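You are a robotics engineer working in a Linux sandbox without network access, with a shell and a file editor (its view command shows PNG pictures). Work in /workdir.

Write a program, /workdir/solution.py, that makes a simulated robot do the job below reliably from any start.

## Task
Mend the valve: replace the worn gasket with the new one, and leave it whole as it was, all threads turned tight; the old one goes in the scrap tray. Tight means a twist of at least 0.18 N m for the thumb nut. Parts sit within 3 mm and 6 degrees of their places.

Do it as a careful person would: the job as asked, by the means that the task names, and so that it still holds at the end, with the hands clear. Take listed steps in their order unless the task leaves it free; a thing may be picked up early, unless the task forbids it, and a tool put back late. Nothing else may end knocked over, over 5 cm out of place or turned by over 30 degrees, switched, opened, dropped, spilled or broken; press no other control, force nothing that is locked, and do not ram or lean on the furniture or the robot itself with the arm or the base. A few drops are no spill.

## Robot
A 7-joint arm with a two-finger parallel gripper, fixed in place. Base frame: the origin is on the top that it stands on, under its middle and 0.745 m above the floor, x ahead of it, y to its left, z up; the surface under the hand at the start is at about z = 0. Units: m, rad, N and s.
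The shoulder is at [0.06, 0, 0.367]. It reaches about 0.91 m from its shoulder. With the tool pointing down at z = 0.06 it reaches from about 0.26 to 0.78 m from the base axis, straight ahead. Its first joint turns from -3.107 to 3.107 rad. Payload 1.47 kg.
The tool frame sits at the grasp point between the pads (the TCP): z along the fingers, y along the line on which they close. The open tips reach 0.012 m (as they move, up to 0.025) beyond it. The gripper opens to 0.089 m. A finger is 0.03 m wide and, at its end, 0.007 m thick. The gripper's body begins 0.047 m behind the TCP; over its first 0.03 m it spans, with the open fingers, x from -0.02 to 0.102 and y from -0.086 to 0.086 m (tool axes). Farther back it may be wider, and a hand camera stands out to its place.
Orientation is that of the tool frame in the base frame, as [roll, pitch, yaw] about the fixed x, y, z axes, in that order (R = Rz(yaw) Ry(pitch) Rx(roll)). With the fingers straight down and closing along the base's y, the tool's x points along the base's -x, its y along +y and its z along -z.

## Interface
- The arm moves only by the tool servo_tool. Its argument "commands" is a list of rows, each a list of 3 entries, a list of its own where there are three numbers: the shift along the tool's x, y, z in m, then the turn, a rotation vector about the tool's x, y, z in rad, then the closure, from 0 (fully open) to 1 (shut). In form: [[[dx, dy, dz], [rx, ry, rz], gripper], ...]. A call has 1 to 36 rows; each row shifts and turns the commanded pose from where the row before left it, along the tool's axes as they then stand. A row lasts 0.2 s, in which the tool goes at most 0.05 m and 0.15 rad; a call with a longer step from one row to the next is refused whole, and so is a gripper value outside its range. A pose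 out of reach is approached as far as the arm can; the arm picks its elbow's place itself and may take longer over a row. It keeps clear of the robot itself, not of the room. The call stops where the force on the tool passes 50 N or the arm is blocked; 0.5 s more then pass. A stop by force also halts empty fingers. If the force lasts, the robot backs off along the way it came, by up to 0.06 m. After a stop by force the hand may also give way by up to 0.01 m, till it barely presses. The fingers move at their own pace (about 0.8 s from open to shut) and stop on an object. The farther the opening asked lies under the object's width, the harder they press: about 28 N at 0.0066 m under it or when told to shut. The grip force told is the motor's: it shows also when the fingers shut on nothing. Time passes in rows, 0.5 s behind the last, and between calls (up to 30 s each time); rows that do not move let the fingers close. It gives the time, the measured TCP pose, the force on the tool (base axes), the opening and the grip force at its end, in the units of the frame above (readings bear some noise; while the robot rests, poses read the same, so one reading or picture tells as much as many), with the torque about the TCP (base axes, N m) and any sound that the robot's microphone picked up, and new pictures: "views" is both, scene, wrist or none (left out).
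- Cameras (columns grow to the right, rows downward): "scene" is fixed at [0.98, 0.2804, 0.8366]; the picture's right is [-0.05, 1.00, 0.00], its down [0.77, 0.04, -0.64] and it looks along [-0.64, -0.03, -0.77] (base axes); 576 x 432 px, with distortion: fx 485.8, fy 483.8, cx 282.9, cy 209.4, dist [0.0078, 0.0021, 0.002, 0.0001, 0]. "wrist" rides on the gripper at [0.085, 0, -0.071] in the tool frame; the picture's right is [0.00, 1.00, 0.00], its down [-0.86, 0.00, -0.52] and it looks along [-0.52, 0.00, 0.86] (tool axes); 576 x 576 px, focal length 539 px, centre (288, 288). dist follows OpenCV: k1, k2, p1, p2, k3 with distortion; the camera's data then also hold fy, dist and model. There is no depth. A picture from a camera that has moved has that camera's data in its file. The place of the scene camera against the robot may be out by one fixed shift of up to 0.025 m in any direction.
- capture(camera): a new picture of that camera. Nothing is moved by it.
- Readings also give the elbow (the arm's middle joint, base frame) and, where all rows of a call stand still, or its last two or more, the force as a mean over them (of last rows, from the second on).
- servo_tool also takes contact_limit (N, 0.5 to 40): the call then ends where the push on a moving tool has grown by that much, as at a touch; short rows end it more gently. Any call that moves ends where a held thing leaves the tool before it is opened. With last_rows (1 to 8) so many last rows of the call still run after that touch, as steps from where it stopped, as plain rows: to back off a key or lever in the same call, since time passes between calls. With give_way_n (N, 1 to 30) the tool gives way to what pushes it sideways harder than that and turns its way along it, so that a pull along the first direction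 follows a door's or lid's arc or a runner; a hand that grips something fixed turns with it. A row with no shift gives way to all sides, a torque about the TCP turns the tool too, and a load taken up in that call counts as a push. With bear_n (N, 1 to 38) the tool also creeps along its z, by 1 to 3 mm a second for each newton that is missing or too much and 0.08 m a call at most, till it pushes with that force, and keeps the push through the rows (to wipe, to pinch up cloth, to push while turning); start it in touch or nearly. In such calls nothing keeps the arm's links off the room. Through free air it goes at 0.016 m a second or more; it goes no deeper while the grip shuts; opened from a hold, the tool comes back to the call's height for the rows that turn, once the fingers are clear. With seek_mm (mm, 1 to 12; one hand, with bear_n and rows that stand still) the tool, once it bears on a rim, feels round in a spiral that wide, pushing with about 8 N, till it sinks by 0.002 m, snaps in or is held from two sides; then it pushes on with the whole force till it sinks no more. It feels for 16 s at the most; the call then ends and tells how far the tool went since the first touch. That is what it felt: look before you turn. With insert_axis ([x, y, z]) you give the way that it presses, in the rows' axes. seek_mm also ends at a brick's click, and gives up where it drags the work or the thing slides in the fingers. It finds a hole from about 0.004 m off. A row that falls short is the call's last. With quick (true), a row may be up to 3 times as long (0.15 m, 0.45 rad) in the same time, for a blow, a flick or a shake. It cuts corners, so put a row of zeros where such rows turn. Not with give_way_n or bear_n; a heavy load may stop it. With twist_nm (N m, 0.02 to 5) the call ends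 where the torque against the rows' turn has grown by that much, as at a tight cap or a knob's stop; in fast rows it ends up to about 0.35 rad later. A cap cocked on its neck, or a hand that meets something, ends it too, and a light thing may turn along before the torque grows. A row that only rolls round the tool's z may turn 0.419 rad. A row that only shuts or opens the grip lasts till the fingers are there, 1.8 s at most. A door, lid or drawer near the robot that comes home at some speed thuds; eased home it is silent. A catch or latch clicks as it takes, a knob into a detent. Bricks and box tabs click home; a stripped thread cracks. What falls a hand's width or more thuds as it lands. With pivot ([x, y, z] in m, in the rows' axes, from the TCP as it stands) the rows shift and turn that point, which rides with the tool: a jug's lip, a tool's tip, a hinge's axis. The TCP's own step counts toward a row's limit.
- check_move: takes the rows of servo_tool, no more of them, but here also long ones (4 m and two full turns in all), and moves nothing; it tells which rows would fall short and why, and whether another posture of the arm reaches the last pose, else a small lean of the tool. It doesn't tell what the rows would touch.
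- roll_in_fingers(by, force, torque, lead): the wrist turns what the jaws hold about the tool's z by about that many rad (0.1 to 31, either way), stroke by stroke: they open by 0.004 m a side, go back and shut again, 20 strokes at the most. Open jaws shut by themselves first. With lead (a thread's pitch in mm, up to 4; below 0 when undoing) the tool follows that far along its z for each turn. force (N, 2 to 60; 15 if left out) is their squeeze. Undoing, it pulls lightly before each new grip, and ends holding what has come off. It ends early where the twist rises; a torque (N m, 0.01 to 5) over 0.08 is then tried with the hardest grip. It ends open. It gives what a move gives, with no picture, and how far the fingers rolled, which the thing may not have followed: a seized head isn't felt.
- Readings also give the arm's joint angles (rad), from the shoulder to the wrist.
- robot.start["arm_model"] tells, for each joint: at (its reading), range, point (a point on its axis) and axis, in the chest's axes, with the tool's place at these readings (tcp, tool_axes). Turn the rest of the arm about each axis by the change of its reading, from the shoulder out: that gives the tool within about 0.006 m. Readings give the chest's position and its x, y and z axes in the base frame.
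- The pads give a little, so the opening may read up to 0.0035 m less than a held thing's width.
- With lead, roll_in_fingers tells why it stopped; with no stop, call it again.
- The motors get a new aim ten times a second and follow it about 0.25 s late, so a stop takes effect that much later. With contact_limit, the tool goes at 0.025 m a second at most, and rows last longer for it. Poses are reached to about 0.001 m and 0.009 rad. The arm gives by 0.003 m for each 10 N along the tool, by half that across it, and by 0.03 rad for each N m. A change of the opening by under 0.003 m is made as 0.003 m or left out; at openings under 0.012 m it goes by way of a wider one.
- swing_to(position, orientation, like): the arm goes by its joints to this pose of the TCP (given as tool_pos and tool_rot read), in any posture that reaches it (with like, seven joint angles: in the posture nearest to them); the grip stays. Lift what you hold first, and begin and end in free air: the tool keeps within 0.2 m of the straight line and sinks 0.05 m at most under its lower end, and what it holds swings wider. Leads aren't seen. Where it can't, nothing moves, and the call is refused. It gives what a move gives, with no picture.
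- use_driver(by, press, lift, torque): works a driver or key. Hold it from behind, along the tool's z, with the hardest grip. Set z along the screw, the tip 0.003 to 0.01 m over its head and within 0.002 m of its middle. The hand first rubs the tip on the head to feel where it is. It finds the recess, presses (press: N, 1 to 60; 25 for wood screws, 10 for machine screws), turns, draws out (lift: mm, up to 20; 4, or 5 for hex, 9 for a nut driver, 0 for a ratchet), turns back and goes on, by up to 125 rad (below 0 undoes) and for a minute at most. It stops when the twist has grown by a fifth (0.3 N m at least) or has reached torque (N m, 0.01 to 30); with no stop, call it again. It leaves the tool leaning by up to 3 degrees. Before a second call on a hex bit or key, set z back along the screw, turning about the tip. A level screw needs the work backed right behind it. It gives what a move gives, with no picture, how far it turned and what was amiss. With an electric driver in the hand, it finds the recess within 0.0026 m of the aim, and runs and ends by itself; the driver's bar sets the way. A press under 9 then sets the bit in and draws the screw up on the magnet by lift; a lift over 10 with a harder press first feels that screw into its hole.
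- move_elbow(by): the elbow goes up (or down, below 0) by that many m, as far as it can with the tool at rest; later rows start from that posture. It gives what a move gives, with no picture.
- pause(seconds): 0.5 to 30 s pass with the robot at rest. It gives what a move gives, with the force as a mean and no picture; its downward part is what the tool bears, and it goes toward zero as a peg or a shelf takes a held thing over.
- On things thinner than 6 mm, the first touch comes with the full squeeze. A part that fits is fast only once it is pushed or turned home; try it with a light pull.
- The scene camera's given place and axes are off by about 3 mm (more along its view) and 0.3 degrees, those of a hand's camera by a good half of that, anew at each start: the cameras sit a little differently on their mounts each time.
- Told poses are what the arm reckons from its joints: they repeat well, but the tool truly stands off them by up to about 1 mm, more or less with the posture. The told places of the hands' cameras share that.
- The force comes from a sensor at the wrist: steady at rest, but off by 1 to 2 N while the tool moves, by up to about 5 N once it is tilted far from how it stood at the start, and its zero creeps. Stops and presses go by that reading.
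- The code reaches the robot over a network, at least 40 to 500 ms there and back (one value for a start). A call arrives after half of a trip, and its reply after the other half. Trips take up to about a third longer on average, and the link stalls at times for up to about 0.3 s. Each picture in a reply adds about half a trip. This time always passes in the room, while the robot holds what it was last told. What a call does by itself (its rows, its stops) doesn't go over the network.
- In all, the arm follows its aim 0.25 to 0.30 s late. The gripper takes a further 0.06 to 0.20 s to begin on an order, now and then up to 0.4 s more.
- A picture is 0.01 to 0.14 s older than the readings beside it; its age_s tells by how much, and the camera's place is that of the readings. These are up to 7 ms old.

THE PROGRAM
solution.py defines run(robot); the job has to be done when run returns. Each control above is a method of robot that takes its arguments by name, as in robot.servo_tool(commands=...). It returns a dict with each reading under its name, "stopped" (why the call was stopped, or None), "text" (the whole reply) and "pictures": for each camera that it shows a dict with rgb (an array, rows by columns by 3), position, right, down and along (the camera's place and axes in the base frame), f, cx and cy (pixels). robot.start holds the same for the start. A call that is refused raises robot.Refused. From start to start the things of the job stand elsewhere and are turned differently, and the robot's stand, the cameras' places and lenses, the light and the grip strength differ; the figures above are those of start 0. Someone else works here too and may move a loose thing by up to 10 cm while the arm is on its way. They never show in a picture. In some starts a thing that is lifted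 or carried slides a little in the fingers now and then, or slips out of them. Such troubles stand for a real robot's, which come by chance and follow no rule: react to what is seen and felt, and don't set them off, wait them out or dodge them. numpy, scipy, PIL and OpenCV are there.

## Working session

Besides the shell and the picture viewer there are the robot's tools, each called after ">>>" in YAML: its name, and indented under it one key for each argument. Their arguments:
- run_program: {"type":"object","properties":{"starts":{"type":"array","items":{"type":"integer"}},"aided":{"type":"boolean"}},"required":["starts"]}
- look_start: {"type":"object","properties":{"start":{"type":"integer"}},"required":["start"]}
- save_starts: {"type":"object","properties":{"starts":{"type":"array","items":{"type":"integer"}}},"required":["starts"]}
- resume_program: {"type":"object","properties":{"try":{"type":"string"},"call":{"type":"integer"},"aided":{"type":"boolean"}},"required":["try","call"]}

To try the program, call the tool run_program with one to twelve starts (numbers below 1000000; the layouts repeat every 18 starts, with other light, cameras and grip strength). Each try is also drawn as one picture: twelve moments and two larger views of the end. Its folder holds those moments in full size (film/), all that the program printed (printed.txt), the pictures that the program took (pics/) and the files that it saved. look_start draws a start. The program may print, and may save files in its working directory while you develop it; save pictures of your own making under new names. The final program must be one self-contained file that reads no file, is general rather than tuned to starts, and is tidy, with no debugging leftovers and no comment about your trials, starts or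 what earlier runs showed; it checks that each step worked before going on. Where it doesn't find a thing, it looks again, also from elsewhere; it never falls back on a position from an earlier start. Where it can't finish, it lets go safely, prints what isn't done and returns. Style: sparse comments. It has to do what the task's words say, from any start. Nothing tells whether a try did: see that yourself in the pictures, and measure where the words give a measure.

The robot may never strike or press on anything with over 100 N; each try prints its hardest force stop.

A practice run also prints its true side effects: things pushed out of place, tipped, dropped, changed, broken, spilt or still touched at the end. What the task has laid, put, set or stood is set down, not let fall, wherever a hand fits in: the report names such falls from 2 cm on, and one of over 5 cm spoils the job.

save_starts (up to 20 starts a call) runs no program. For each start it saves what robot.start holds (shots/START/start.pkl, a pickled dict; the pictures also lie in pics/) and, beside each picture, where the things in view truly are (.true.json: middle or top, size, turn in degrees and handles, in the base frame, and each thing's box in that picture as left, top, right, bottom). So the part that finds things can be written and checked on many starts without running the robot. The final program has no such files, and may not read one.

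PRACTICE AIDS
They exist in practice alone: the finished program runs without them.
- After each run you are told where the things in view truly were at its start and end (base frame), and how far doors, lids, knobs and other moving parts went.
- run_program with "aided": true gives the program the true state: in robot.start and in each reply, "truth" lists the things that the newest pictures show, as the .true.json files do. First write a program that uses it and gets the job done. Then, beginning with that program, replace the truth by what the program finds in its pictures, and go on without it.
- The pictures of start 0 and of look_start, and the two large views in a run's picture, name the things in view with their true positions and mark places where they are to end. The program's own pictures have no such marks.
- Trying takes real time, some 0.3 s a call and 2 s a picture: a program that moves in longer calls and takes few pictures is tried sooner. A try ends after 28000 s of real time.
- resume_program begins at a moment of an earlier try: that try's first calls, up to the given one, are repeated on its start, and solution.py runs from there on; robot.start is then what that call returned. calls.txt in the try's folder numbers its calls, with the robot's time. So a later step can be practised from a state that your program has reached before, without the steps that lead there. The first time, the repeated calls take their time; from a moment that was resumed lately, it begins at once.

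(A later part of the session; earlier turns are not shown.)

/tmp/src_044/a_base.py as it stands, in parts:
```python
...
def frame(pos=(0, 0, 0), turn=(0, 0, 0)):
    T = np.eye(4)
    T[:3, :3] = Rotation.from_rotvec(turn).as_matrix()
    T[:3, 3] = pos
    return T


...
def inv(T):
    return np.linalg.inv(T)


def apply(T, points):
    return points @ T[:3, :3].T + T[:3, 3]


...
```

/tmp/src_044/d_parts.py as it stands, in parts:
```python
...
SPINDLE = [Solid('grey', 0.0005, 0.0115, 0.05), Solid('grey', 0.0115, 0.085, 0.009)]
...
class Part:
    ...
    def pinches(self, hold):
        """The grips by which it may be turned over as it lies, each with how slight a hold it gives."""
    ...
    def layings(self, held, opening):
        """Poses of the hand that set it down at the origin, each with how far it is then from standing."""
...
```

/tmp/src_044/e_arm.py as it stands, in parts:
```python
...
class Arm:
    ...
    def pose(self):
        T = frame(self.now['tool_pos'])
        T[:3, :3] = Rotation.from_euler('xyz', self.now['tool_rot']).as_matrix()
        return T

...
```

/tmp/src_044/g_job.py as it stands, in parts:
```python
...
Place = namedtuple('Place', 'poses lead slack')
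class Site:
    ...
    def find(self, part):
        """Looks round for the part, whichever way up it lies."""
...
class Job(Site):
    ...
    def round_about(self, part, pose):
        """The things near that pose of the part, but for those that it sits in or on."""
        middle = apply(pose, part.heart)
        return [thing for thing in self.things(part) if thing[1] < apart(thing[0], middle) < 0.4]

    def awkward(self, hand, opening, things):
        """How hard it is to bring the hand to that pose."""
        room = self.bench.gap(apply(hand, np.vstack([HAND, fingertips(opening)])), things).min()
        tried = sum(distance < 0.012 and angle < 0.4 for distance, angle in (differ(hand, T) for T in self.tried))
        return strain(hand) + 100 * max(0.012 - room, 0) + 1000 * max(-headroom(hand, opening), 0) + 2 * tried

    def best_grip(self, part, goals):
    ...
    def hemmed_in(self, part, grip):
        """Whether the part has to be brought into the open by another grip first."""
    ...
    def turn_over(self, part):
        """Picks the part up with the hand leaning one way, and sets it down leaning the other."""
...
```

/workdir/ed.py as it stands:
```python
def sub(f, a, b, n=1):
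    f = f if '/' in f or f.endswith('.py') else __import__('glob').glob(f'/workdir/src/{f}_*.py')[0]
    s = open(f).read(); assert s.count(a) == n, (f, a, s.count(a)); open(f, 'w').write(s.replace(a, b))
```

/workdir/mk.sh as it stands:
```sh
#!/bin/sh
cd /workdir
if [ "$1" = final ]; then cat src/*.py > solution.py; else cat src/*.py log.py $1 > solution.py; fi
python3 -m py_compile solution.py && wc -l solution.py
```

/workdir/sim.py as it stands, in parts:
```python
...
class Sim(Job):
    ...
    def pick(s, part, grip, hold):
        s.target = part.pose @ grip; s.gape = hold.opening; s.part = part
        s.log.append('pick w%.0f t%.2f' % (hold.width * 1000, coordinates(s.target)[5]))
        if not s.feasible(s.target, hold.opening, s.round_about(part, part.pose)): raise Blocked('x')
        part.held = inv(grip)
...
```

```bash
cd /workdir && cat > /tmp/e45.py <<'EOF'
import sys; sys.path.append('/workdir')
from ed import sub
sub('g', """            aside = frame(hold.slide * part.pose[:3, 2] * [1, 1, 0])
            return (slight + min(left for _, left in part.layings(inv(grip), hold.opening))
""", """            aside = frame(hold.slide * part.pose[:3, 2] * [1, 1, 0])
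            hand, left = min(part.layings(inv(grip), hold.opening), key=lambda laying: laying[1])
            perch = apply(hand @ inv(grip), part.heart)[2]
            return (slight + left + 100 * max(perch - part.heart[2], 0)
""")
sub('g', """    def hemmed_in(self, part, grip):
        \"\"\"Whether the part has to be brought into the open by another grip first.\"\"\"
        here = self.round_about(part, part.pose)
        usual = self.awkward(part.pose @ grip, part.hold.opening, here)
""", """    def hemmed_in(self, part):
        \"\"\"Whether the part has to be brought into the open by another grip first.\"\"\"
        here = self.round_about(part, part.pose)
        usual = min(self.awkward(part.pose @ grip, part.hold.opening, here) for grip in part.hold.frames)
""")
sub('g', """                grip = self.best_grip(part, place.poses)
                if not part.upright or self.hemmed_in(part, grip):
                    self.turn_over(part)
                    self.find(part)
                    continue
                self.pick(part, grip, part.hold)
""", """                if not part.upright or self.hemmed_in(part):
                    self.turn_over(part)
                    self.find(part)
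                    continue
                self.pick(part, self.best_grip(part, place.poses), part.hold)
""")
sub('g', "self.origin = Place([part.pose], part.lead if at_home else 0.012, 0.0)",
 "self.origin = Place([part.pose], part.lead, 0.003) if at_home else Place([part.pose], 0.012, 0.012)")
sub('g', "if self.arm.pose[2, 3] > self.target[2, 3] + 0.006:", "if self.arm.pose[2, 3] > self.target[2, 3] + 0.012:")
sub('e', """    @property
    def push(self):
        return self.now['force'][2]

""", "")
EOF
python3 /tmp/e45.py && grep -n "\.push" src/* log.py drop.py; ./mk.sh && python3 sim.py handle 1 v && python3 sim.py lid 1 && python3 sim.py nut 1 && python3 sim.py rotor 1
```

```text
1671 solution.py
0 handle r0.34 180 95>106 14>0 | pick w30 t-0.70 lay r0.28 off-1.2 t0.78; pick w83 t-0.63 lay r0.29 off-1.1 t0.96
1 handle r0.55 106 29>0 | pick w83 t0.80 lay r0.49 off0.9 t-0.54
2 handle r0.47 180 84>106 18>0 | pick w30 t-0.70 lay r0.47 off-0.8 t0.96; pick w83 t-0.45 lay r0.49 off-0.7 t1.08
3 handle r0.35 180 102>106 18>0 | pick w30 t0.87 lay r0.41 off0.8 t-0.48; pick w83 t-0.45 lay r0.38 off0.9 t1.08
4 handle r0.50 180 104>106 18>0 | pick w30 t-0.35 lay r0.42 off0.8 t0.96; pick w83 t-0.45 lay r0.44 off0.8 t1.08
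5 handle r0.41 180 91>106 21>0 | pick w21 t-0.35 lay r0.51 off0.8 t1.20; pick w21 t-0.45 lay r0.49 off0.8 t1.02
6 handle r0.49 106 24>0 | pick w83 t-0.45 lay r0.56 off-0.2 t0.96
7 handle r0.45 180 98>106 18>0 | pick w30 t-0.52 lay r0.41 off0.8 t0.90; pick w83 t-0.45 lay r0.41 off0.8 t1.08
8 handle r0.35 180 80>106 4>0 | pick w21 t-0.35 lay r0.33 off1.8 t1.38; pick w21 t-0.80 lay r0.32 off-1.6 t0.96
9 handle r0.39 106 B B B B B 90>106 59>106 18>0 | pick w83 t-0.45; pick w83 t-0.63; pick w83 t0.80; pick w83 t0.80
10 handle r0.24 180 98>106 B 25>0 | pick w30 t-0.52 lay r0.29 off1.9 t0.90; pick w83 t-0.63; pick w83 t0.80 lay r0.34 off-0.2 t-0.60
11 handle r0.29 106 100>106 21>0 | pick w30 t0.28 lay r0.28 off1.7 t0.18; pick w83 t-0.63 lay r0.29 off1.8 t0.84
12 handle r0.42 180 102>106 25>0 | pick w30 t0.87 lay r0.45 off0.3 t-0.48; pick w83 t0.80 lay r0.42 off0.3 t-0.60
13 handle r0.26 180 84>106 14>0 | pick w30 t-0.70 lay r0.29 off1.9 t0.96; pick w83 t-0.63 lay r0.29 off1.8 t0.96
14 handle r0.69 106 61>180 128>106 24>0 | pick w83 t0.07 lay r0.57 off0.9 t0.84; pick w30 t0.00 lay r0.56 off0.9 t0.90; pick w83 t-0.45 lay r0.57 off0.9 t0.96
15 handle r0.61 180 124>106 14>0 | pick w30 t0.00 lay r0.27 off-1.1 t0.96; pick w83 t-0.63 lay r0.27 off-1.1 t0.96
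16 handle r0.38 180 102>106 25>0 | pick w30 t0.87 lay r0.40 off0.3 t-0.48; pick w83 t0.80 lay r0.37 off0.3 t-0.60
17 handle r0.55 180 105>106 18>0 | pick w30 t0.87 lay r0.60 off1.6 t-0.42; pick w83 t-0.45 lay r0.63 off1.3 t1.08
handle {1: 2, 2: 13, 3: 2, 8: 1}
lid {1: 11, 2: 3, 3: 2, 6: 2}
nut {1: 6, 2: 11, 3: 1}
rotor {1: 11, 2: 1, 3: 2, 7: 1, 99: 3}
```

```bash
cd /workdir && cat > /tmp/e46.py <<'EOF'
import sys; sys.path.append('/workdir')
from ed import sub
sub('g', """            hand, left = min(part.layings(inv(grip), hold.opening), key=lambda laying: laying[1])
            perch = apply(hand @ inv(grip), part.heart)[2]
            return (slight + left + 100 * max(perch - part.heart[2], 0)
""", """            return (slight + min(left for _, left in part.layings(inv(grip), hold.opening))
""")
sub('g', """        options = [(hold, *pinch) for hold in part.pinch_holds for pinch in part.pinches(hold)]
""", """        holds = part.pinch_holds + (part.spare_holds if part.upright else ())
        options = [(hold, *pinch) for hold in holds for pinch in part.pinches(hold)]
""")
sub('d', """    tipped: list = None  # its shape once it has fallen over
""", """    spare_holds: tuple = ()  # for getting it out of a corner as it stands
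    tipped: list = None  # its shape once it has fallen over
""")
sub('d', "(by_the_ends, by_the_hub, by_the_bar, by_a_wing)),", "(by_the_ends, by_the_hub, by_the_bar), (by_a_wing,)),")
sub('d', """                 SPINDLE),""", """                 tipped=SPINDLE),""")
EOF
python3 /tmp/e46.py; ./mk.sh && python3 sim.py handle 2 && python3 sim.py lid 1 && python3 sim.py rotor 1 v
```

```text
1671 solution.py
handle {1: 8, 2: 25, 3: 2, 8: 1}
lid {1: 12, 2: 2, 3: 2, 4: 1, 99: 1}
0 rotor r0.31 120 B B B B B B B B | pick w18 t0.17; pick w18 t0.17; pick w18 t-0.17; pick w18 t-0.17
1 rotor r0.45 120 B B 37>0 | pick w18 t-0.17; pick w18 t0.52; pick w18 t-0.00 lay r0.50 off0.9 t1.44
2 rotor r0.66 120 B B B B B B B B | pick w18 t0.17; pick w18 t0.17; pick w18 t0.35; pick w18 t0.35
3 rotor r0.57 120 27>0 | pick w18 t-0.17 lay r0.59 off1.0 t1.44
4 rotor r0.66 120 B 55>0 | pick w18 t0.87; pick w18 t0.52 lay r0.64 off1.4 t-0.60
5 rotor r0.39 120 10>0 | pick w18 t-0.52 lay r0.44 off0.4 t1.38
6 rotor r0.53 120 65>120 37>0 | pick w18 t0.35 lay r0.51 off1.4 t-0.60; pick w18 t0.00 lay r0.53 off1.3 t1.44
7 rotor r0.60 120 37>0 | pick w18 t-0.00 lay r0.61 off1.0 t1.44
8 rotor r0.49 120 10>0 | pick w18 t-0.52 lay r0.52 off-1.0 t1.38
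9 rotor r0.58 120 47>0 | pick w18 t0.17 lay r0.63 off1.2 t1.44
10 rotor r0.54 120 10>0 | pick w18 t-0.52 lay r0.51 off0.7 t1.38
11 rotor r0.48 120 37>0 | pick w18 t-0.00 lay r0.46 off-0.4 t1.44
12 rotor r0.58 120 47>0 | pick w18 t0.17 lay r0.60 off0.9 t1.44
13 rotor r0.50 120 17>0 | pick w18 t-0.35 lay r0.49 off0.7 t1.44
14 rotor r0.39 120 10>0 | pick w18 t-0.52 lay r0.40 off0.8 t1.38
15 rotor r0.60 120 10>0 | pick w18 t-0.52 lay r0.29 off1.6 t1.38
16 rotor r0.51 120 40>0 | pick w18 t-0.00 lay r0.56 off0.7 t1.38
17 rotor r0.58 120 31>0 | pick w18 t-0.35 lay r0.57 off-0.1 t1.20
rotor {1: 13, 2: 2, 3: 1, 99: 2}
```

```bash
cd /workdir && ./mk.sh && cp -r src /tmp/src_045
```

```text
1671 solution.py
```

>>> run_program:
  starts: [82,83,84,85,86,87,88,89,90,95]
  aided: true

```text
start 82: the program ran to its end; ended at 1177 s after 451 calls; force stops 0; side effects: none; picture: runs/045_start82/film.png
truly, at the start (base frame, m): new gasket middle [0.493, 0.435, 0.005], turned -135.0 degrees; valve rotor middle [0.294, 0.343, 0.106], turned 45.0 degrees; valve lid middle [0.284, 0.353, 0.1], turned 45.0 degrees; thumb nut middle [0.24, 0.397, 0.095], turned 45.0 degrees; thumb nut middle [0.274, 0.269, 0.096], turned 45.0 degrees; thumb nut middle [0.367, 0.363, 0.096], turned 45.0 degrees; valve handle middle [0.294, 0.343, 0.145], turned 45.0 degrees; valve scrap top [0.506, 0.647, 0.004], turned 45.0 degrees
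truly, at the end (base frame, m): valve rotor middle [0.294, 0.343, 0.106], turned 45.0 degrees; valve lid middle [0.284, 0.353, 0.1], turned 45.0 degrees; thumb nut middle [0.24, 0.397, 0.096], turned 173.0 degrees; thumb nut middle [0.274, 0.269, 0.096], turned 125.0 degrees; thumb nut middle [0.367, 0.363, 0.096], turned -63.0 degrees; valve handle middle [0.294, 0.343, 0.145], turned 45.0 degrees; worn gasket middle [0.507, 0.65, 0.009], turned 142.0 degrees; valve scrap top [0.506, 0.648, 0.004], turned 45.0 degrees; leaflet middle [0.139, 0.608, 0.133], turned 46.0 degrees
451 1177.2 END cpu 37 {'FIND': 1, 'MOVED': 1}

start 83: the program ran to its end; ended at 1266 s after 514 calls; force stops 0; side effects: none; picture: runs/045_start83/film.png
truly, at the start (base frame, m): new gasket middle [0.699, -0.102, 0.005], turned 40.0 degrees; valve rotor middle [0.5, -0.115, 0.106], turned 0.0 degrees; valve lid middle [0.5, -0.101, 0.1], turned 0.0 degrees; thumb nut middle [0.5, -0.039, 0.095], turned 0.0 degrees; thumb nut middle [0.434, -0.153, 0.096], turned 0.0 degrees; thumb nut middle [0.566, -0.153, 0.096], turned 0.0 degrees; valve handle middle [0.5, -0.115, 0.145], turned 0.0 degrees; valve scrap top [0.865, -0.05, 0.004], turned 0.0 degrees; leaflet middle [0.399, 0.108, 0.133], turned -2.0 degrees
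truly, at the end (base frame, m): valve rotor middle [0.5, -0.115, 0.106], turned 0.0 degrees; valve lid middle [0.5, -0.101, 0.1], turned 0.0 degrees; thumb nut middle [0.5, -0.039, 0.096], turned -7.0 degrees; thumb nut middle [0.434, -0.153, 0.096], turned 105.0 degrees; thumb nut middle [0.566, -0.153, 0.096], turned 43.0 degrees; valve handle middle [0.5, -0.115, 0.145], turned 0.0 degrees; worn gasket middle [0.87, -0.049, 0.009], turned 80.0 degrees; valve scrap top [0.866, -0.05, 0.004], turned 0.0 degrees; leaflet middle [0.399, 0.108, 0.133], turned -2.0 degrees
512 1265.5 END cpu 38 {'FIND': 1, 'UNTWIST': 1, 'slipped': 1}

start 84: the program ran to its end; ended at 1095 s after 438 calls; force stops 0; side effects: none; picture: runs/045_start84/film.png
truly, at the start (base frame, m): new gasket middle [0.362, 0.405, 0.005], turned 87.0 degrees; valve rotor middle [0.223, 0.343, 0.106], turned 45.0 degrees; valve lid middle [0.213, 0.353, 0.1], turned 45.0 degrees; thumb nut middle [0.169, 0.397, 0.095], turned 45.0 degrees; thumb nut middle [0.203, 0.269, 0.096], turned 45.0 degrees; thumb nut middle [0.296, 0.363, 0.096], turned 45.0 degrees; valve handle middle [0.223, 0.343, 0.145], turned 45.0 degrees; valve scrap top [0.435, 0.647, 0.004], turned 45.0 degrees; leaflet middle [0.004, 0.49, 0.133], turned 46.0 degrees
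truly, at the end (base frame, m): valve lid middle [0.212, 0.353, 0.1], turned 45.0 degrees; thumb nut middle [0.169, 0.397, 0.096], turned -114.0 degrees; thumb nut middle [0.203, 0.269, 0.096], turned 123.0 degrees; thumb nut middle [0.296, 0.363, 0.096], turned -10.0 degrees; valve handle middle [0.223, 0.343, 0.145], turned 45.0 degrees; worn gasket middle [0.434, 0.647, 0.009], turned 148.0 degrees; valve scrap top [0.435, 0.647, 0.004], turned 45.0 degrees; leaflet middle [0.004, 0.49, 0.133], turned 46.0 degrees
438 1094.7 END cpu 32 {}

start 85: the program ran to its end; ended at 1137 s after 449 calls; force stops 0; side effects: none; picture: runs/045_start85/film.png
truly, at the start (base frame, m): new gasket middle [0.419, 0.452, 0.005], turned 143.0 degrees; valve rotor middle [0.258, 0.378, 0.106], turned 45.0 degrees; valve lid middle [0.248, 0.388, 0.1], turned 45.0 degrees; thumb nut middle [0.204, 0.432, 0.095], turned 45.0 degrees; thumb nut middle [0.238, 0.305, 0.096], turned 45.0 degrees; thumb nut middle [0.332, 0.398, 0.096], turned 45.0 degrees; valve handle middle [0.258, 0.378, 0.145], turned 45.0 degrees; valve scrap top [0.47, 0.682, 0.004], turned 45.0 degrees; leaflet middle [0.058, 0.596, 0.133], turned 45.0 degrees
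truly, at the end (base frame, m): valve lid middle [0.248, 0.388, 0.1], turned 45.0 degrees; thumb nut middle [0.204, 0.432, 0.096], turned -117.0 degrees; thumb nut middle [0.238, 0.305, 0.096], turned 114.0 degrees; thumb nut middle [0.332, 0.398, 0.096], turned -109.0 degrees; valve handle middle [0.259, 0.379, 0.145], turned 45.0 degrees; worn gasket middle [0.47, 0.683, 0.009], turned 142.0 degrees; valve scrap top [0.47, 0.683, 0.004], turned 45.0 degrees; leaflet middle [0.058, 0.596, 0.133], turned 45.0 degrees
449 1136.8 END cpu 33 {}

start 86: the program ran to its end; ended at 1186 s after 445 calls; force stops 0; side effects: none; picture: runs/045_start86/film.png
truly, at the start (base frame, m): new gasket middle [0.35, 0.426, 0.005], turned 151.0 degrees; valve lid middle [0.213, 0.282, 0.1], turned 45.0 degrees; thumb nut middle [0.169, 0.326, 0.095], turned 45.0 degrees; thumb nut middle [0.203, 0.199, 0.096], turned 45.0 degrees; thumb nut middle [0.296, 0.292, 0.096], turned 45.0 degrees; valve handle middle [0.223, 0.272, 0.145], turned 45.0 degrees; valve scrap top [0.435, 0.576, 0.004], turned 45.0 degrees; leaflet middle [0.026, 0.416, 0.133], turned 36.0 degrees; scrap tray middle [0.435, 0.576, 0.011], turned 45.0 degrees
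truly, at the end (base frame, m): valve lid middle [0.213, 0.282, 0.1], turned 45.0 degrees; thumb nut middle [0.169, 0.326, 0.096], turned -2.0 degrees; thumb nut middle [0.203, 0.199, 0.096], turned -173.0 degrees; thumb nut middle [0.296, 0.292, 0.096], turned 105.0 degrees; valve handle middle [0.223, 0.272, 0.145], turned 45.0 degrees; worn gasket middle [0.434, 0.578, 0.009], turned 148.0 degrees; valve scrap top [0.435, 0.577, 0.004], turned 45.0 degrees; leaflet middle [0.026, 0.416, 0.133], turned 36.0 degrees
445 1185.5 END cpu 32 {}

start 87: the program ran to its end; ended at 1154 s after 445 calls; force stops 0; side effects: none; picture: runs/045_start87/film.png
truly, at the start (base frame, m): new gasket middle [0.687, -0.006, 0.005], turned -159.0 degrees; valve rotor middle [0.5, 0.085, 0.106], turned 0.0 degrees; valve lid middle [0.5, 0.099, 0.1], turned 0.0 degrees; thumb nut middle [0.5, 0.161, 0.095], turned 0.0 degrees; thumb nut middle [0.434, 0.047, 0.096], turned 0.0 degrees; thumb nut middle [0.566, 0.047, 0.096], turned 0.0 degrees; valve handle middle [0.5, 0.085, 0.145], turned 0.0 degrees; valve scrap top [0.865, 0.15, 0.004], turned 0.0 degrees
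truly, at the end (base frame, m): valve rotor middle [0.5, 0.085, 0.106], turned 0.0 degrees; valve lid middle [0.5, 0.098, 0.1], turned 0.0 degrees; thumb nut middle [0.5, 0.161, 0.096], turned -163.0 degrees; thumb nut middle [0.434, 0.047, 0.096], turned 77.0 degrees; thumb nut middle [0.566, 0.047, 0.096], turned -61.0 degrees; valve handle middle [0.5, 0.085, 0.145], turned 0.0 degrees; worn gasket middle [0.865, 0.153, 0.009], turned 100.0 degrees; valve scrap top [0.866, 0.15, 0.004], turned 0.0 degrees
445 1153.8 END cpu 32 {'UNTWIST': 1}

start 88: the program ran to its end; ended at 1321 s after 480 calls; force stops 0; side effects: none; picture: runs/045_start88/film.png
truly, at the start (base frame, m): new gasket middle [0.377, 0.343, 0.005], turned -36.0 degrees; valve rotor middle [0.187, 0.308, 0.106], turned 45.0 degrees; valve lid middle [0.178, 0.317, 0.1], turned 45.0 degrees; thumb nut middle [0.134, 0.361, 0.095], turned 45.0 degrees; thumb nut middle [0.168, 0.234, 0.096], turned 45.0 degrees; thumb nut middle [0.261, 0.327, 0.096], turned 45.0 degrees; valve handle middle [0.187, 0.308, 0.145], turned 45.0 degrees; valve scrap top [0.4, 0.612, 0.004], turned 45.0 degrees
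truly, at the end (base frame, m): valve rotor middle [0.188, 0.308, 0.106], turned 45.0 degrees; valve lid middle [0.177, 0.317, 0.1], turned 45.0 degrees; thumb nut middle [0.134, 0.361, 0.096], turned 14.0 degrees; thumb nut middle [0.168, 0.234, 0.096], turned 64.0 degrees; thumb nut middle [0.261, 0.327, 0.096], turned 76.0 degrees; valve handle middle [0.188, 0.308, 0.145], turned 45.0 degrees; worn gasket middle [0.398, 0.612, 0.009], turned 142.0 degrees; valve scrap top [0.4, 0.612, 0.004], turned 45.0 degrees; leaflet middle [-0.014, 0.456, 0.133], turned 36.0 degrees
478 1320.4 END cpu 60 {'FIND': 1, 'slipped': 1}

start 89: the program ran to its end; ended at 1199 s after 459 calls; force stops 0; side effects: none; picture: runs/045_start89/film.png
truly, at the start (base frame, m): new gasket middle [0.294, 0.215, 0.005], turned -46.0 degrees; valve lid middle [0.178, 0.317, 0.1], turned 45.0 degrees; thumb nut middle [0.134, 0.361, 0.095], turned 45.0 degrees; thumb nut middle [0.168, 0.234, 0.096], turned 45.0 degrees; thumb nut middle [0.261, 0.327, 0.096], turned 45.0 degrees; valve handle middle [0.187, 0.308, 0.145], turned 45.0 degrees; valve scrap top [0.4, 0.612, 0.004], turned 45.0 degrees
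truly, at the end (base frame, m): valve lid middle [0.178, 0.318, 0.1], turned 45.0 degrees; thumb nut middle [0.134, 0.361, 0.096], turned -20.0 degrees; thumb nut middle [0.168, 0.234, 0.096], turned 105.0 degrees; thumb nut middle [0.261, 0.327, 0.096], turned 72.0 degrees; valve handle middle [0.188, 0.308, 0.145], turned 45.0 degrees; worn gasket middle [0.4, 0.615, 0.009], turned 148.0 degrees; valve scrap top [0.4, 0.612, 0.004], turned 45.0 degrees; leaflet middle [-0.03, 0.428, 0.133], turned 43.0 degrees
459 1198.5 END cpu 30 {'UNTWIST': 3, 'CRAMPED': 1}

start 90: the program ran to its end; ended at 1127 s after 436 calls; force stops 0; side effects: none; picture: runs/045_start90/film.png
truly, at the start (base frame, m): new gasket middle [0.493, 0.31, 0.005], turned -9.0 degrees; valve rotor middle [0.329, 0.308, 0.106], turned 45.0 degrees; valve lid middle [0.319, 0.317, 0.1], turned 45.0 degrees; thumb nut middle [0.275, 0.361, 0.095], turned 45.0 degrees; thumb nut middle [0.309, 0.234, 0.096], turned 45.0 degrees; thumb nut middle [0.402, 0.327, 0.096], turned 45.0 degrees; valve handle middle [0.329, 0.308, 0.145], turned 45.0 degrees; valve scrap top [0.626, 0.421, 0.004], turned -52.0 degrees
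truly, at the end (base frame, m): valve rotor middle [0.328, 0.307, 0.106], turned 44.0 degrees; valve lid middle [0.318, 0.318, 0.1], turned 45.0 degrees; thumb nut middle [0.275, 0.361, 0.096], turned 98.0 degrees; thumb nut middle [0.309, 0.234, 0.096], turned 0.0 degrees; thumb nut middle [0.402, 0.327, 0.096], turned 72.0 degrees; valve handle middle [0.328, 0.307, 0.145], turned 45.0 degrees; worn gasket middle [0.625, 0.422, 0.009], turned 136.0 degrees; valve scrap top [0.627, 0.422, 0.004], turned -52.0 degrees; leaflet middle [0.194, 0.542, 0.133], turned 30.0 degrees
436 1126.6 END cpu 32 {}

start 95: the program ran to its end; ended at 1836 s after 614 calls; force stops 0; side effects: none; picture: runs/045_start95/film.png
truly, at the start (base frame, m): new gasket middle [0.383, -0.334, 0.005], turned 57.0 degrees; valve rotor middle [0.237, -0.187, 0.106], turned -45.0 degrees; valve lid middle [0.247, -0.178, 0.1], turned -45.0 degrees; thumb nut middle [0.291, -0.134, 0.095], turned -45.0 degrees; thumb nut middle [0.164, -0.168, 0.096], turned -45.0 degrees; thumb nut middle [0.257, -0.261, 0.096], turned -45.0 degrees; valve handle middle [0.237, -0.187, 0.145], turned -45.0 degrees; valve scrap top [0.541, -0.399, 0.004], turned -45.0 degrees
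truly, at the end (base frame, m): valve rotor middle [0.237, -0.188, 0.106], turned -46.0 degrees; valve lid middle [0.247, -0.178, 0.1], turned -45.0 degrees; thumb nut middle [0.291, -0.134, 0.096], turned 62.0 degrees; thumb nut middle [0.164, -0.168, 0.096], turned 117.0 degrees; thumb nut middle [0.257, -0.261, 0.096], turned 164.0 degrees; valve handle middle [0.237, -0.188, 0.145], turned -45.0 degrees; worn gasket middle [0.543, -0.398, 0.009], turned 48.0 degrees; valve scrap top [0.541, -0.399, 0.004], turned -45.0 degrees
610 1835.8 END cpu 101 {'FIND': 7, 'UNTWIST': 3, 'BLOCKED': 3, 'slipped': 2, 'TURNOVER': 4, 'MOVED': 1}
```

```bash
cd /workdir && for s in 82 83 84 85 86 87 88 89 90 95; do echo "== $s"; grep -E "tighten|snap|RAISE" runs/045_start$s/log.txt | sed -E 's/\[([^]]*), ([^,]*), ([^,]*)\] z/[.. \2 \3] z/' | cut -c1-150; done
```

```text
== 82
332  867.2   tighten True [.. 0.35 0.39] z 0.0001 w 0.024
374  988.5   tighten True [.. 0.3 0.36] z 0.0001 w 0.024
415 1107.6   tighten True [.. 0.27 0.3] z 0.0 w 0.024
441 1159.2     servo_tool {'bear_n': 38, 'give_way_n': 2} z 0.1867 F [1.2, -0.4, 38.7] T -0.03 w 0.0 ['heard: snap'] 
== 83
202  569.8 RAISE LOST a part slipped out of the fingers
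383  954.9   tighten True [0.29, 0.34] z 0.0001 w 0.0244
427 1072.0   tighten True [.. 0.28 0.28] z 0.0001 w 0.0244
477 1199.3   tighten True [.. 0.39 0.41] z 0.0001 w 0.0241
502 1248.0     servo_tool {'bear_n': 38, 'give_way_n': 2} z 0.1867 F [0.0, -0.2, 38.9] T -0.07 w 0.0 ['heard: snap'] 
== 84
320  807.1   tighten True [0.31, 0.33] z 0.0001 w 0.0244
362  921.2   tighten True [.. 0.28 0.39] z 0.0 w 0.024
403 1031.5   tighten True [.. 0.29 0.38] z 0.0 w 0.024
429 1078.5     servo_tool {'bear_n': 38, 'give_way_n': 2} z 0.1868 F [0.3, -0.1, 38.5] T 0.0 w 0.0 ['heard: snap'] 
== 85
323  831.8   tighten True [.. 0.44 0.5] z 0.0001 w 0.0244
370  955.1   tighten True [.. 0.39 0.46] z 0.0001 w 0.0241
413 1070.7   tighten True [.. 0.31 0.47] z 0.0001 w 0.0244
438 1118.9     servo_tool {'bear_n': 38, 'give_way_n': 2} z 0.1867 F [0.0, -0.1, 38.0] T -0.02 w 0.0 ['heard: snap'] 
== 86
322  861.2   tighten True [.. 0.35 0.37] z 0.0001 w 0.0239
362  991.6   tighten True [0.37, 0.43] z 0.0001 w 0.0239
408 1115.0   tighten True [.. 0.35 0.39] z 0.0 w 0.0239
434 1165.3     servo_tool {'bear_n': 38, 'give_way_n': 2} z 0.187 F [1.3, -0.6, 36.3] T 0.01 w 0.0 ['heard: snap'] 
== 87
325  850.1   tighten True [.. 0.36 0.3] z 0.0 w 0.0244
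367  970.9   tighten True [.. 0.3 0.37] z 0.0001 w 0.0239
410 1088.4   tighten True [.. 0.37 0.41] z 0.0 w 0.0239
435 1136.2     servo_tool {'bear_n': 38, 'give_way_n': 2} z 0.1864 F [0.3, 1.3, 39.2] T 0.0 w 0.0 ['heard: snap'] 
== 88
175  531.9 RAISE LOST a part slipped out of the fingers
351  982.3   tighten True [.. 0.35 0.43] z 0.0 w 0.0239
393 1109.7   tighten True [.. 0.36 0.27] z 0.0 w 0.0239
438 1239.9   tighten True [.. 0.27 0.35] z 0.0001 w 0.0239
468 1300.9     servo_tool {'bear_n': 38, 'give_way_n': 2} z 0.1865 F [-0.9, -1.5, 39.7] T 0.03 w 0.0 ['heard: snap'] 
== 89
259  701.3 RAISE CRAMPED a pose is out of reach
337  892.0   tighten True [.. 0.34 0.45] z 0.0001 w 0.024
379 1012.6   tighten True [.. 0.37 0.44] z 0.0 w 0.024
424 1131.7   tighten True [.. 0.3 0.35] z 0.0001 w 0.024
449 1181.0     servo_tool {'bear_n': 38, 'give_way_n': 2} z 0.1867 F [1.8, -0.8, 37.8] T 0.07 w 0.0 ['heard: snap'] 
== 90
317  830.5   tighten True [.. 0.35 0.43] z 0.0001 w 0.0248
357  943.1   tighten True [0.38, 0.37] z 0.0001 w 0.0252
401 1062.1   tighten True [.. 0.28 0.32] z 0.0001 w 0.024
427 1110.4     servo_tool {'bear_n': 38, 'give_way_n': 2} z 0.1866 F [-1.1, -0.1, 38.1] T -0.01 w 0.0 ['heard: snap'] 
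== 95
165  552.3 RAISE LOST a part slipped out of the fingers
189  625.3 RAISE BLOCKED the fingers would not go round the thumb nut
224  738.4 RAISE BLOCKED the fingers would not go round the thumb nut
252  815.2 RAISE BLOCKED the thumb nut could not be gripped
460 1382.9   tighten True [0.39, 0.45] z 0.0001 w 0.024
503 1520.2   tighten True [.. 0.31 0.4] z 0.0 w 0.024
549 1681.6   tighten True [0.31, 0.34] z 0.0001 w 0.024
561 1707.6 RAISE LOST a part slipped out of the fingers
600 1813.3     servo_tool {'bear_n': 38, 'give_way_n': 2} z 0.1871 F [-0.7, -0.5, 38.2] T 0.05 w 0.0 ['heard: snap'] 
```

```bash
cd /workdir && grep -E "CARRY|RAISE|FIND|found|TURNOVER|turned|reach|UNTWIST|  put|MOVED" runs/045_start95/log.txt | cut -c1-210
```

```text
 24   83.8 CARRY handle
 27   96.4   reach handle [-0.81  0.26  0.16  0.03 -0.   -0.    0.  ] awk 0.79
 42  140.5   put [407.9, -218.2, 1.1] [0.0, 0.1, -40.0] home [237.3, -187.8, 128.4] [0.1, 0.2, -44.7] q [-0.351, 0.513, -0.152, 2.419, 0.346, 0.225, -0.12]
 45  144.2 CARRY thumb nut
 48  151.8   reach thumb nut [-0.52  0.27  0.12  1.31 -0.   -0.    0.  ] awk 0.86
 82  276.0   put [467.8, -287.8, 0.3] [0.2, 0.1, -179.8] home [291.8, -133.4, 86.6] [-0.4, -0.4, -44.8] q [-0.016, 0.77, -0.564, 2.053, 0.801, 0.538, -0.585]
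 85  279.4 CARRY thumb nut
 88  286.9   reach thumb nut [-1.02  0.2   0.12  0.76 -0.    0.   -0.  ] awk 1.54
124  411.2   put [517.7, -237.8, 0.2] [0.1, -0.1, -140.0] home [164.2, -168.0, 86.2] [-0.1, 0.1, -44.9] q [1.878, -0.951, -2.332, 1.944, -1.058, 0.749, 0.576]
127  414.6 CARRY thumb nut
130  422.1   reach thumb nut [-0.92  0.33  0.12 -0.38 -0.    0.   -0.  ] awk 0.17
132  437.8 UNTWIST [0.316, -0.606, -1.311, 2.677, -0.834, 0.841, 0.995] [-0.92  0.33  0.18 -0.38 -0.   -0.    0.  ]
165  552.3 RAISE LOST a part slipped out of the fingers
167  557.4 FIND thumb nut
177  583.3   found #34 [0.0, 0.0] [468.1, -287.5, 20.7] [7.5, -4.5, -105.3] lean 171 | true [0.468, -0.288, 0.01] yaw 12.0 tilt 0 err [-0.9, 1.5, 1.4] dyaw 0.0
180  591.7 TURNOVER thumb nut
181  591.7   reach thumb nut [-0.61  0.49  0.03 -0.19 -0.    0.37  0.  ] awk 0.02
189  625.3 RAISE BLOCKED the fingers would not go round the thumb nut
191  628.6 FIND thumb nut
201  654.5   found #42 [0.94, 0.0] [468.6, -287.5, 24.3] [6.5, -3.7, -107.5] lean 173 | true [0.468, -0.288, 0.01] yaw 12.0 tilt 0 err [-0.2, 1.4, 4.8] dyaw 0.0
204  663.0 FIND handle
212  681.9   found #47 [0.44, 0.95] [409.2, -211.5, 0.0] [0.0, -0.0, -18.0] lean 0 | true [0.409, -0.212, 0.018] yaw -18.0 tilt 0 err [0.2, 0.5, -0.5] dyaw 0.0
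212  681.9   recheck #46 [0.94, 1.0, 0.98] MOVED
215  703.7 TURNOVER thumb nut
216  703.7   reach thumb nut [-0.62  0.5   0.03 -0.21  0.   -0.3   0.  ] awk 0.02
224  738.4 RAISE BLOCKED the fingers would not go round the thumb nut
226  741.5 FIND thumb nut
236  767.8   found #55 [0.97, 0.0] [444.2, -296.6, 12.8] [-54.0, 19.1, -126.4] lean 89 | true [0.449, -0.305, 0.012] yaw 35.0 tilt 90 err [0.6, 0.5, 1.0] dyaw 0.0
242  781.9 TURNOVER thumb nut
243  781.9   reach thumb nut [-0.67  0.51  0.03 -0.3   0.   -0.5   0.  ] awk 1.60
252  815.2 RAISE BLOCKED the thumb nut could not be gripped
254  819.7 FIND thumb nut
264  845.6   found #64 [0.72] [442.1, -297.3, 12.4] [-54.0, 19.1, -123.1] lean 89 | true [0.447, -0.306, 0.012] yaw 37.0 tilt 90 err [0.9, 1.2, 0.6] dyaw 0.0
269  858.1 TURNOVER thumb nut
270  858.1   reach thumb nut [-0.67  0.5   0.04 -0.25  0.   -0.33  0.  ] awk 1.39
287  910.9   turned [583.2, -218.6, 2.3] [-20.2, 7.2, -70.8] lean 22 hand [-0.41  0.55  0.03  0.41  0.    0.84  0.  ]
287  910.9 FIND thumb nut
298  937.7   found #74 [1.0] [582.1, -219.6, 0.0] [0.0, -0.0, -70.8] lean 0 | true [0.582, -0.22, 0.01] yaw 154.0 tilt 0 err [0.1, 0.4, -0.5] dyaw 0.0
298  937.7 CARRY lid
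301  948.1   reach lid [-0.81  0.26  0.13  0.03 -0.   -0.    0.  ] awk 0.82
316  994.9   put [357.5, -478.4, 0.5] [0.2, -0.2, -60.4] home [237.2, -188.2, 79.9] [0.0, -0.2, -45.0] q [-1.571, 0.892, 0.613, 1.778, -0.745, 0.716, 0.501]
319  998.4 CARRY rotor
322 1005.9   reach rotor [-0.81  0.26  0.15  0.03 -0.   -0.    0.  ] awk 0.80
337 1047.6   put [257.9, -356.7, 0.7] [0.2, 0.0, -60.1] home [237.0, -187.9, 63.5] [-0.0, -0.0, -43.8] q [-1.916, 0.461, 0.761, 2.429, -0.73, 0.471, 0.548]
340 1051.2 CARRY worn gasket
343 1059.8   reach worn gasket [-0.7   0.26  0.09 -1.65 -0.    0.44  0.  ] awk 0.64
345 1077.4 UNTWIST [-1.667, -0.749, 1.525, 2.862, 0.614, 0.686, 1.552] [-0.7   0.26  0.14 -1.65  0.    0.44  0.  ]
363 1132.7   put [543.9, -397.0, 4.3] [-0.1, -0.0, 47.8] home [238.0, -186.9, 53.7] [-0.3, -0.0, -44.9] q [-1.297, 0.949, 0.564, 1.847, -1.651, 0.323, 1.274]
366 1136.4 CARRY new gasket
366 1136.4   reach new gasket [-0.74  0.45  0.03 -1.08 -0.    0.44  0.  ] awk 0.11
381 1169.5   put [237.4, -187.3, 53.6] [-0.1, 0.4, 27.0] home [238.0, -186.9, 53.7] [-0.3, -0.0, -44.9] q [-1.349, 0.168, 0.827, 2.789, -1.044, 0.656, 2.806]
384 1173.1 CARRY rotor
384 1173.1   reach rotor [-1.07  0.41  0.09  0.01  0.   -0.   -0.  ] awk 0.00
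399 1208.2   put [237.5, -188.3, 63.1] [0.1, 0.1, -43.9] home [237.0, -187.9, 63.5] [-0.0, -0.0, -43.8] q [-0.953, -0.358, 0.175, 2.991, 0.126, 0.501, -0.148]
402 1211.8 CARRY lid
402 1211.8   reach lid [-1.01  0.56  0.05 -0.03  0.    0.    0.  ] awk 0.00
418 1255.5   put [237.5, -188.2, 80.1] [0.1, -0.3, -45.1] home [237.2, -188.2, 79.9] [0.0, -0.2, -45.0] q [-0.949, -0.244, 0.166, 2.995, 0.119, 0.386, -0.112]
421 1259.1 CARRY thumb nut
421 1259.1   reach thumb nut [-0.61  0.5   0.03  0.09 -0.    0.   -0.  ] awk 0.01
438 1294.4   put [291.5, -133.5, 92.8] [0.1, -0.4, -104.5] home [291.8, -133.4, 86.6] [-0.4, -0.4, -44.8] q [-0.812, -0.202, 0.346, 2.969, 0.195, 0.365, -1.452]
462 1386.3 CARRY thumb nut
462 1386.3   reach thumb nut [-0.48  0.52  0.03 -1.44  0.    0.    0.  ] awk 0.14
477 1424.0   put [164.2, -167.8, 92.7] [-0.4, 0.2, -45.0] home [164.2, -168.0, 86.2] [-0.1, 0.1, -44.9] q [-0.368, -0.721, -1.054, 3.129, -1.052, 0.728, -0.115]
505 1523.7 CARRY thumb nut
505 1523.7   reach thumb nut [-0.4   0.57  0.03 -1.36 -0.   -0.    0.  ] awk 0.14
508 1536.6 UNTWIST [2.166, -0.808, -2.485, 1.792, -0.682, 0.778, 1.791] [-0.4   0.57  0.09 -1.36  0.    0.    0.  ]
527 1590.2   put [257.1, -261.1, 92.5] [0.2, 0.3, -44.5] home [256.9, -261.0, 86.3] [0.2, 0.1, -44.7] q [-0.688, -0.01, -0.237, 2.763, -0.01, 0.386, 0.384]
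551 1685.2 CARRY handle
551 1685.2   reach handle [-0.54  0.41  0.03  0.23  0.    0.   -0.  ] awk 0.22
561 1707.6 RAISE LOST a part slipped out of the fingers
563 1712.8 FIND handle
577 1744.2   found #129 [0.22, 0.0] [407.4, -211.0, 0.0] [0.0, -0.0, -28.3] lean 0 | true [0.407, -0.212, 0.018] yaw -28.0 tilt 0 err [0.4, 1.0, -0.5] dyaw -0.3
577 1744.2   reach handle [-0.55  0.41  0.03  0.05  0.   -0.   -0.  ] awk 0.21
592 1794.5   put [237.6, -188.2, 129.5] [-0.0, -0.1, -44.7] home [237.3, -187.8, 128.4] [0.1, 0.2, -44.7] q [-0.543, -0.426, -0.34, 2.981, -0.257, 0.571, 0.145]
```

```bash
cd /workdir && awk '$1>=160 && $1<=300' runs/045_start95/log.txt | grep -v "    at " | cut -c1-330
```

```text
162  546.1   unscrewed 6.6
165  552.3     servo_tool {} z 0.1517 F [0.2, 0.0, 0.0] T -0.01 w 0.0 ['heard: thud'] stopped in row 11: the held thing left the tool; cp is now the measured one
165  552.3 RAISE LOST a part slipped out of the fingers
165  552.3    seen scene [('new gasket', [0.383, -0.334, 0.005], 57.0, 0), ('valve rotor', [0.237, -0.187, 0.106], -45.0, 0), ('valve lid', [0.247, -0.178, 0.1], -45.0, 0), ('thumb nut', [0.468, -0.288, 0.01], 12.0, 0), ('thumb nut', [0.517, -0.239, 0.01], 39.0, 0), ('thumb nut', [0.449, -0.305, 0.012], 35.0, 90), ('valve handle
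165  552.3    seen wrist [('new gasket', [0.383, -0.334, 0.005], 57.0, 0), ('valve rotor', [0.237, -0.187, 0.106], -45.0, 0), ('valve lid', [0.247, -0.178, 0.1], -45.0, 0), ('thumb nut', [0.468, -0.288, 0.01], 12.0, 0), ('thumb nut', [0.517, -0.239, 0.01], 39.0, 0), ('thumb nut', [0.449, -0.305, 0.012], 35.0, 90), ('valve handle
167  557.4 FIND thumb nut
170  564.2     make_out 1 q 0.56 ('[444.5, -295.0, 5.4] [-34.6, -44.7, 158.4]', 'lean 80', 'bottom -6.1') # [34]
170  564.2   EXAMINE thumb nut [444.5, -295.0, 5.4] [-34.6, -44.7, 158.4] lean 80 | true [0.449, -0.305, 0.012] yaw 35.0 tilt 90 err [0.3, 1.9, -5.0] dyaw 0.0
177  583.3     make_out 3 q 0.67 ('[468.1, -287.5, 20.7] [-4.9, -7.3, -11.7]', 'lean 171', 'bottom 0.0') # [35, 36, 37]
177  583.3   examined True
177  583.3   found #34 [0.0, 0.0] [468.1, -287.5, 20.7] [7.5, -4.5, -105.3] lean 171 | true [0.468, -0.288, 0.01] yaw 12.0 tilt 0 err [-0.9, 1.5, 1.4] dyaw 0.0
180  591.7   recheck #38 [0.95] 
180  591.7 TURNOVER thumb nut
181  591.7   recheck #39 [0.91] 
181  591.7   reach thumb nut [-0.61  0.49  0.03 -0.19 -0.    0.37  0.  ] awk 0.02
185  616.5   see thumb nut #40 [0.9] shift 0.4 [468.2, -287.1, 20.8] [7.6, -4.4, -106.8] | true [0.468, -0.288, 0.01] yaw 12.0 tilt 0 err [-0.8, 1.9, 1.4] dyaw 0.0
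187  620.2   see thumb nut #41 [0.59] shift 0.2 [468.0, -287.1, 20.8] [7.6, -4.4, -106.5] | true [0.468, -0.288, 0.01] yaw 12.0 tilt 0 err [-1.0, 1.9, 1.4] dyaw 0.0
188  623.4     servo_tool {'contact_limit': 5} z 0.0472 F [0.5, -0.1, 0.2] T -0.03 w 0.038 [] stopped in row 7: touch; cp now lies on the row's line, as far along as the tool got
189  625.3     servo_tool {'contact_limit': 8} z 0.047 F [0.3, 0.9, 1.2] T -0.05 w 0.038 [] stopped in row 5: touch; cp now lies on the row's line, as far along as the tool got
189  625.3 RAISE BLOCKED the fingers would not go round the thumb nut
191  628.6 FIND thumb nut
194  634.6     make_out 1 q 0.59 ('[444.4, -295.0, 7.4] [-55.8, -13.1, -158.7]', 'lean 89', 'bottom -5.3') # [42]
194  634.6   EXAMINE thumb nut [444.4, -295.0, 7.4] [-55.8, -13.1, -158.7] lean 89 | true [0.449, -0.305, 0.012] yaw 35.0 tilt 90 err [0.8, 2.1, -4.3] dyaw 0.0
201  654.5     make_out 3 q 0.78 ('[468.6, -287.5, 24.3] [-3.5, -6.6, -19.2]', 'lean 173', 'bottom 3.8') # [43, 44, 45]
201  654.5   examined True
201  654.5   found #42 [0.94, 0.0] [468.6, -287.5, 24.3] [6.5, -3.7, -107.5] lean 173 | true [0.468, -0.288, 0.01] yaw 12.0 tilt 0 err [-0.2, 1.4, 4.8] dyaw 0.0
204  663.0 FIND handle
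205  663.0   EXAMINE handle [408.9, -212.0, -0.3] [-2.9, -0.8, -18.3] lean 3 | true [0.409, -0.212, 0.018] yaw -18.0 tilt 0 err [-0.1, 0.9, -0.8] dyaw -0.3
212  681.9     make_out 3 q 0.95 ('[408.9, -211.7, 0.2] [-0.7, 0.2, -18.0]', 'lean 1', 'bottom 0.5') # [48, 49, 50]
212  681.9   examined True
212  681.9   found #47 [0.44, 0.95] [409.2, -211.5, 0.0] [0.0, -0.0, -18.0] lean 0 | true [0.409, -0.212, 0.018] yaw -18.0 tilt 0 err [0.2, 0.5, -0.5] dyaw 0.0
212  681.9   recheck #46 [0.94, 1.0, 0.98] MOVED
215  703.7   recheck #51 [0.97] 
215  703.7 TURNOVER thumb nut
216  703.7   recheck #52 [0.92] 
216  703.7   reach thumb nut [-0.62  0.5   0.03 -0.21  0.   -0.3   0.  ] awk 0.02
220  729.3   see thumb nut #53 [0.56] shift 0.2 [468.6, -287.6, 24.1] [6.5, -3.7, -107.4] | true [0.468, -0.288, 0.01] yaw 12.0 tilt 0 err [-0.2, 1.3, 4.7] dyaw 0.0
222  733.0   see thumb nut #54 [0.39] shift 0.6 [468.2, -287.2, 24.1] [6.5, -3.7, -107.4] | true [0.468, -0.288, 0.01] yaw 12.0 tilt 0 err [-0.6, 1.7, 4.7] dyaw 0.0
223  736.1     servo_tool {'contact_limit': 5} z 0.0515 F [0.4, -0.1, 1.1] T 0.01 w 0.038 [] stopped in row 7: touch; cp now lies on the row's line, as far along as the tool got
224  738.4     servo_tool {'contact_limit': 8} z 0.0512 F [0.3, 0.5, 1.5] T 0.0 w 0.038 [] stopped in row 6: touch; cp now lies on the row's line, as far along as the tool got
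224  738.4 RAISE BLOCKED the fingers would not go round the thumb nut
226  741.5 FIND thumb nut
229  748.3     make_out 1 q 0.53 ('[442.8, -299.3, -0.8] [-45.6, 20.4, -106.7]', 'lean 61', 'bottom -8.5') # [55]
229  748.3   EXAMINE thumb nut [442.8, -299.3, -0.8] [-45.6, 20.4, -106.7] lean 61 | true [0.449, -0.305, 0.012] yaw 35.0 tilt 90 err [0.1, 0.3, -8.2] dyaw 0.0
236  767.8     make_out 3 q 0.58 ('[444.2, -296.6, 12.8] [28.6, 49.6, -25.9]', 'lean 89', 'bottom 0.0') # [56, 57, 58]
236  767.8   examined True
236  767.8   found #55 [0.97, 0.0] [444.2, -296.6, 12.8] [-54.0, 19.1, -126.4] lean 89 | true [0.449, -0.305, 0.012] yaw 35.0 tilt 90 err [0.6, 0.5, 1.0] dyaw 0.0
240  777.6   recheck #59 [0.98, 0.95, 1.0, 0.98] 
242  781.9   recheck #60 [0.95] 
242  781.9 TURNOVER thumb nut
243  781.9   recheck #61 [0.91] 
243  781.9   reach thumb nut [-0.67  0.51  0.03 -0.3   0.   -0.5   0.  ] awk 1.60
247  803.7   see thumb nut #62 [0.78] shift 0.7 [444.9, -296.6, 12.6] [-54.0, 19.1, -126.1] | true [0.449, -0.305, 0.012] yaw 35.0 tilt 90 err [1.3, 0.5, 0.8] dyaw 0.0
249  807.4   see thumb nut #63 [0.69] shift 0.4 [444.8, -296.9, 12.3] [-54.0, 19.1, -125.6] | true [0.449, -0.305, 0.012] yaw 35.0 tilt 90 err [1.2, 0.3, 0.5] dyaw 0.0
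250  811.4     servo_tool {'contact_limit': 5} z 0.0411 F [0.2, 0.5, 0.1] T 0.03 w 0.0384 [] stopped in row 11: touch; cp now lies on the row's line, as far along as the tool got
252  815.2 RAISE BLOCKED the thumb nut could not be gripped
254  819.7 FIND thumb nut
257  827.5   EXAMINE thumb nut [443.1, -296.2, 13.9] [-54.0, 19.1, -123.4] lean 88 | true [0.447, -0.306, 0.012] yaw 37.0 tilt 90 err [1.9, 2.3, 2.2] dyaw 0.0
264  845.6     make_out 3 q 0.70 ('[442.1, -297.3, 12.4] [57.2, 3.5, 33.9]', 'lean 89', 'bottom -0.4') # [65, 66, 67]
264  845.6   examined True
264  845.6   found #64 [0.72] [442.1, -297.3, 12.4] [-54.0, 19.1, -123.1] lean 89 | true [0.447, -0.306, 0.012] yaw 37.0 tilt 90 err [0.9, 1.2, 0.6] dyaw 0.0
267  853.9   recheck #68 [0.96, 1.0, 1.0, 0.97] 
269  858.1   recheck #69 [0.91] 
269  858.1 TURNOVER thumb nut
270  858.1   recheck #70 [0.96] 
270  858.1   reach thumb nut [-0.67  0.5   0.04 -0.25  0.   -0.33  0.  ] awk 1.39
274  879.5   see thumb nut #71 [0.82] shift 0.6 [442.6, -297.5, 12.5] [-54.0, 19.1, -123.5] | true [0.447, -0.306, 0.012] yaw 37.0 tilt 90 err [1.3, 0.9, 0.7] dyaw 0.0
276  883.2   see thumb nut #72 [0.77] shift 0.5 [442.3, -297.2, 12.3] [-54.0, 19.1, -123.6] | true [0.447, -0.306, 0.012] yaw 37.0 tilt 90 err [1.0, 1.2, 0.5] dyaw 0.0
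277  887.2     servo_tool {'contact_limit': 5} z 0.0444 F [-0.1, -0.2, 0.9] T 0.0 w 0.038 [] stopped in row 9: touch; cp now lies on the row's line, as far along as the tool got
280  890.8   hand thumb nut #73 [0.65, 0.67] chg [1.0, -0.9, 0.3] [0.3, 0.2, -0.0] w 0.024 28.5 | true [0.446, -0.307, 0.013] yaw 38.0 tilt 90 err [-0.3, 1.7, -0.7] dyaw 0.0
287  910.9   turned [583.2, -218.6, 2.3] [-20.2, 7.2, -70.8] lean 22 hand [-0.41  0.55  0.03  0.41  0.    0.84  0.  ]
287  910.9 FIND thumb nut
290  918.3   EXAMINE thumb nut [579.1, -218.0, -1.0] [-8.9, 6.9, -71.5] lean 11 | true [0.582, -0.22, 0.01] yaw 154.0 tilt 0 err [-1.1, 1.4, -1.7] dyaw 0.0
298  937.7     make_out 3 q 0.92 ('[580.8, -219.1, -1.2] [-3.8, 2.3, -71.4]', 'lean 4', 'bottom -1.8') # [75, 76, 77]
298  937.7   examined True
298  937.7   found #74 [1.0] [582.1, -219.6, 0.0] [0.0, -0.0, -70.8] lean 0 | true [0.582, -0.22, 0.01] yaw 154.0 tilt 0 err [0.1, 0.4, -0.5] dyaw 0.0
298  937.7 CARRY lid
```

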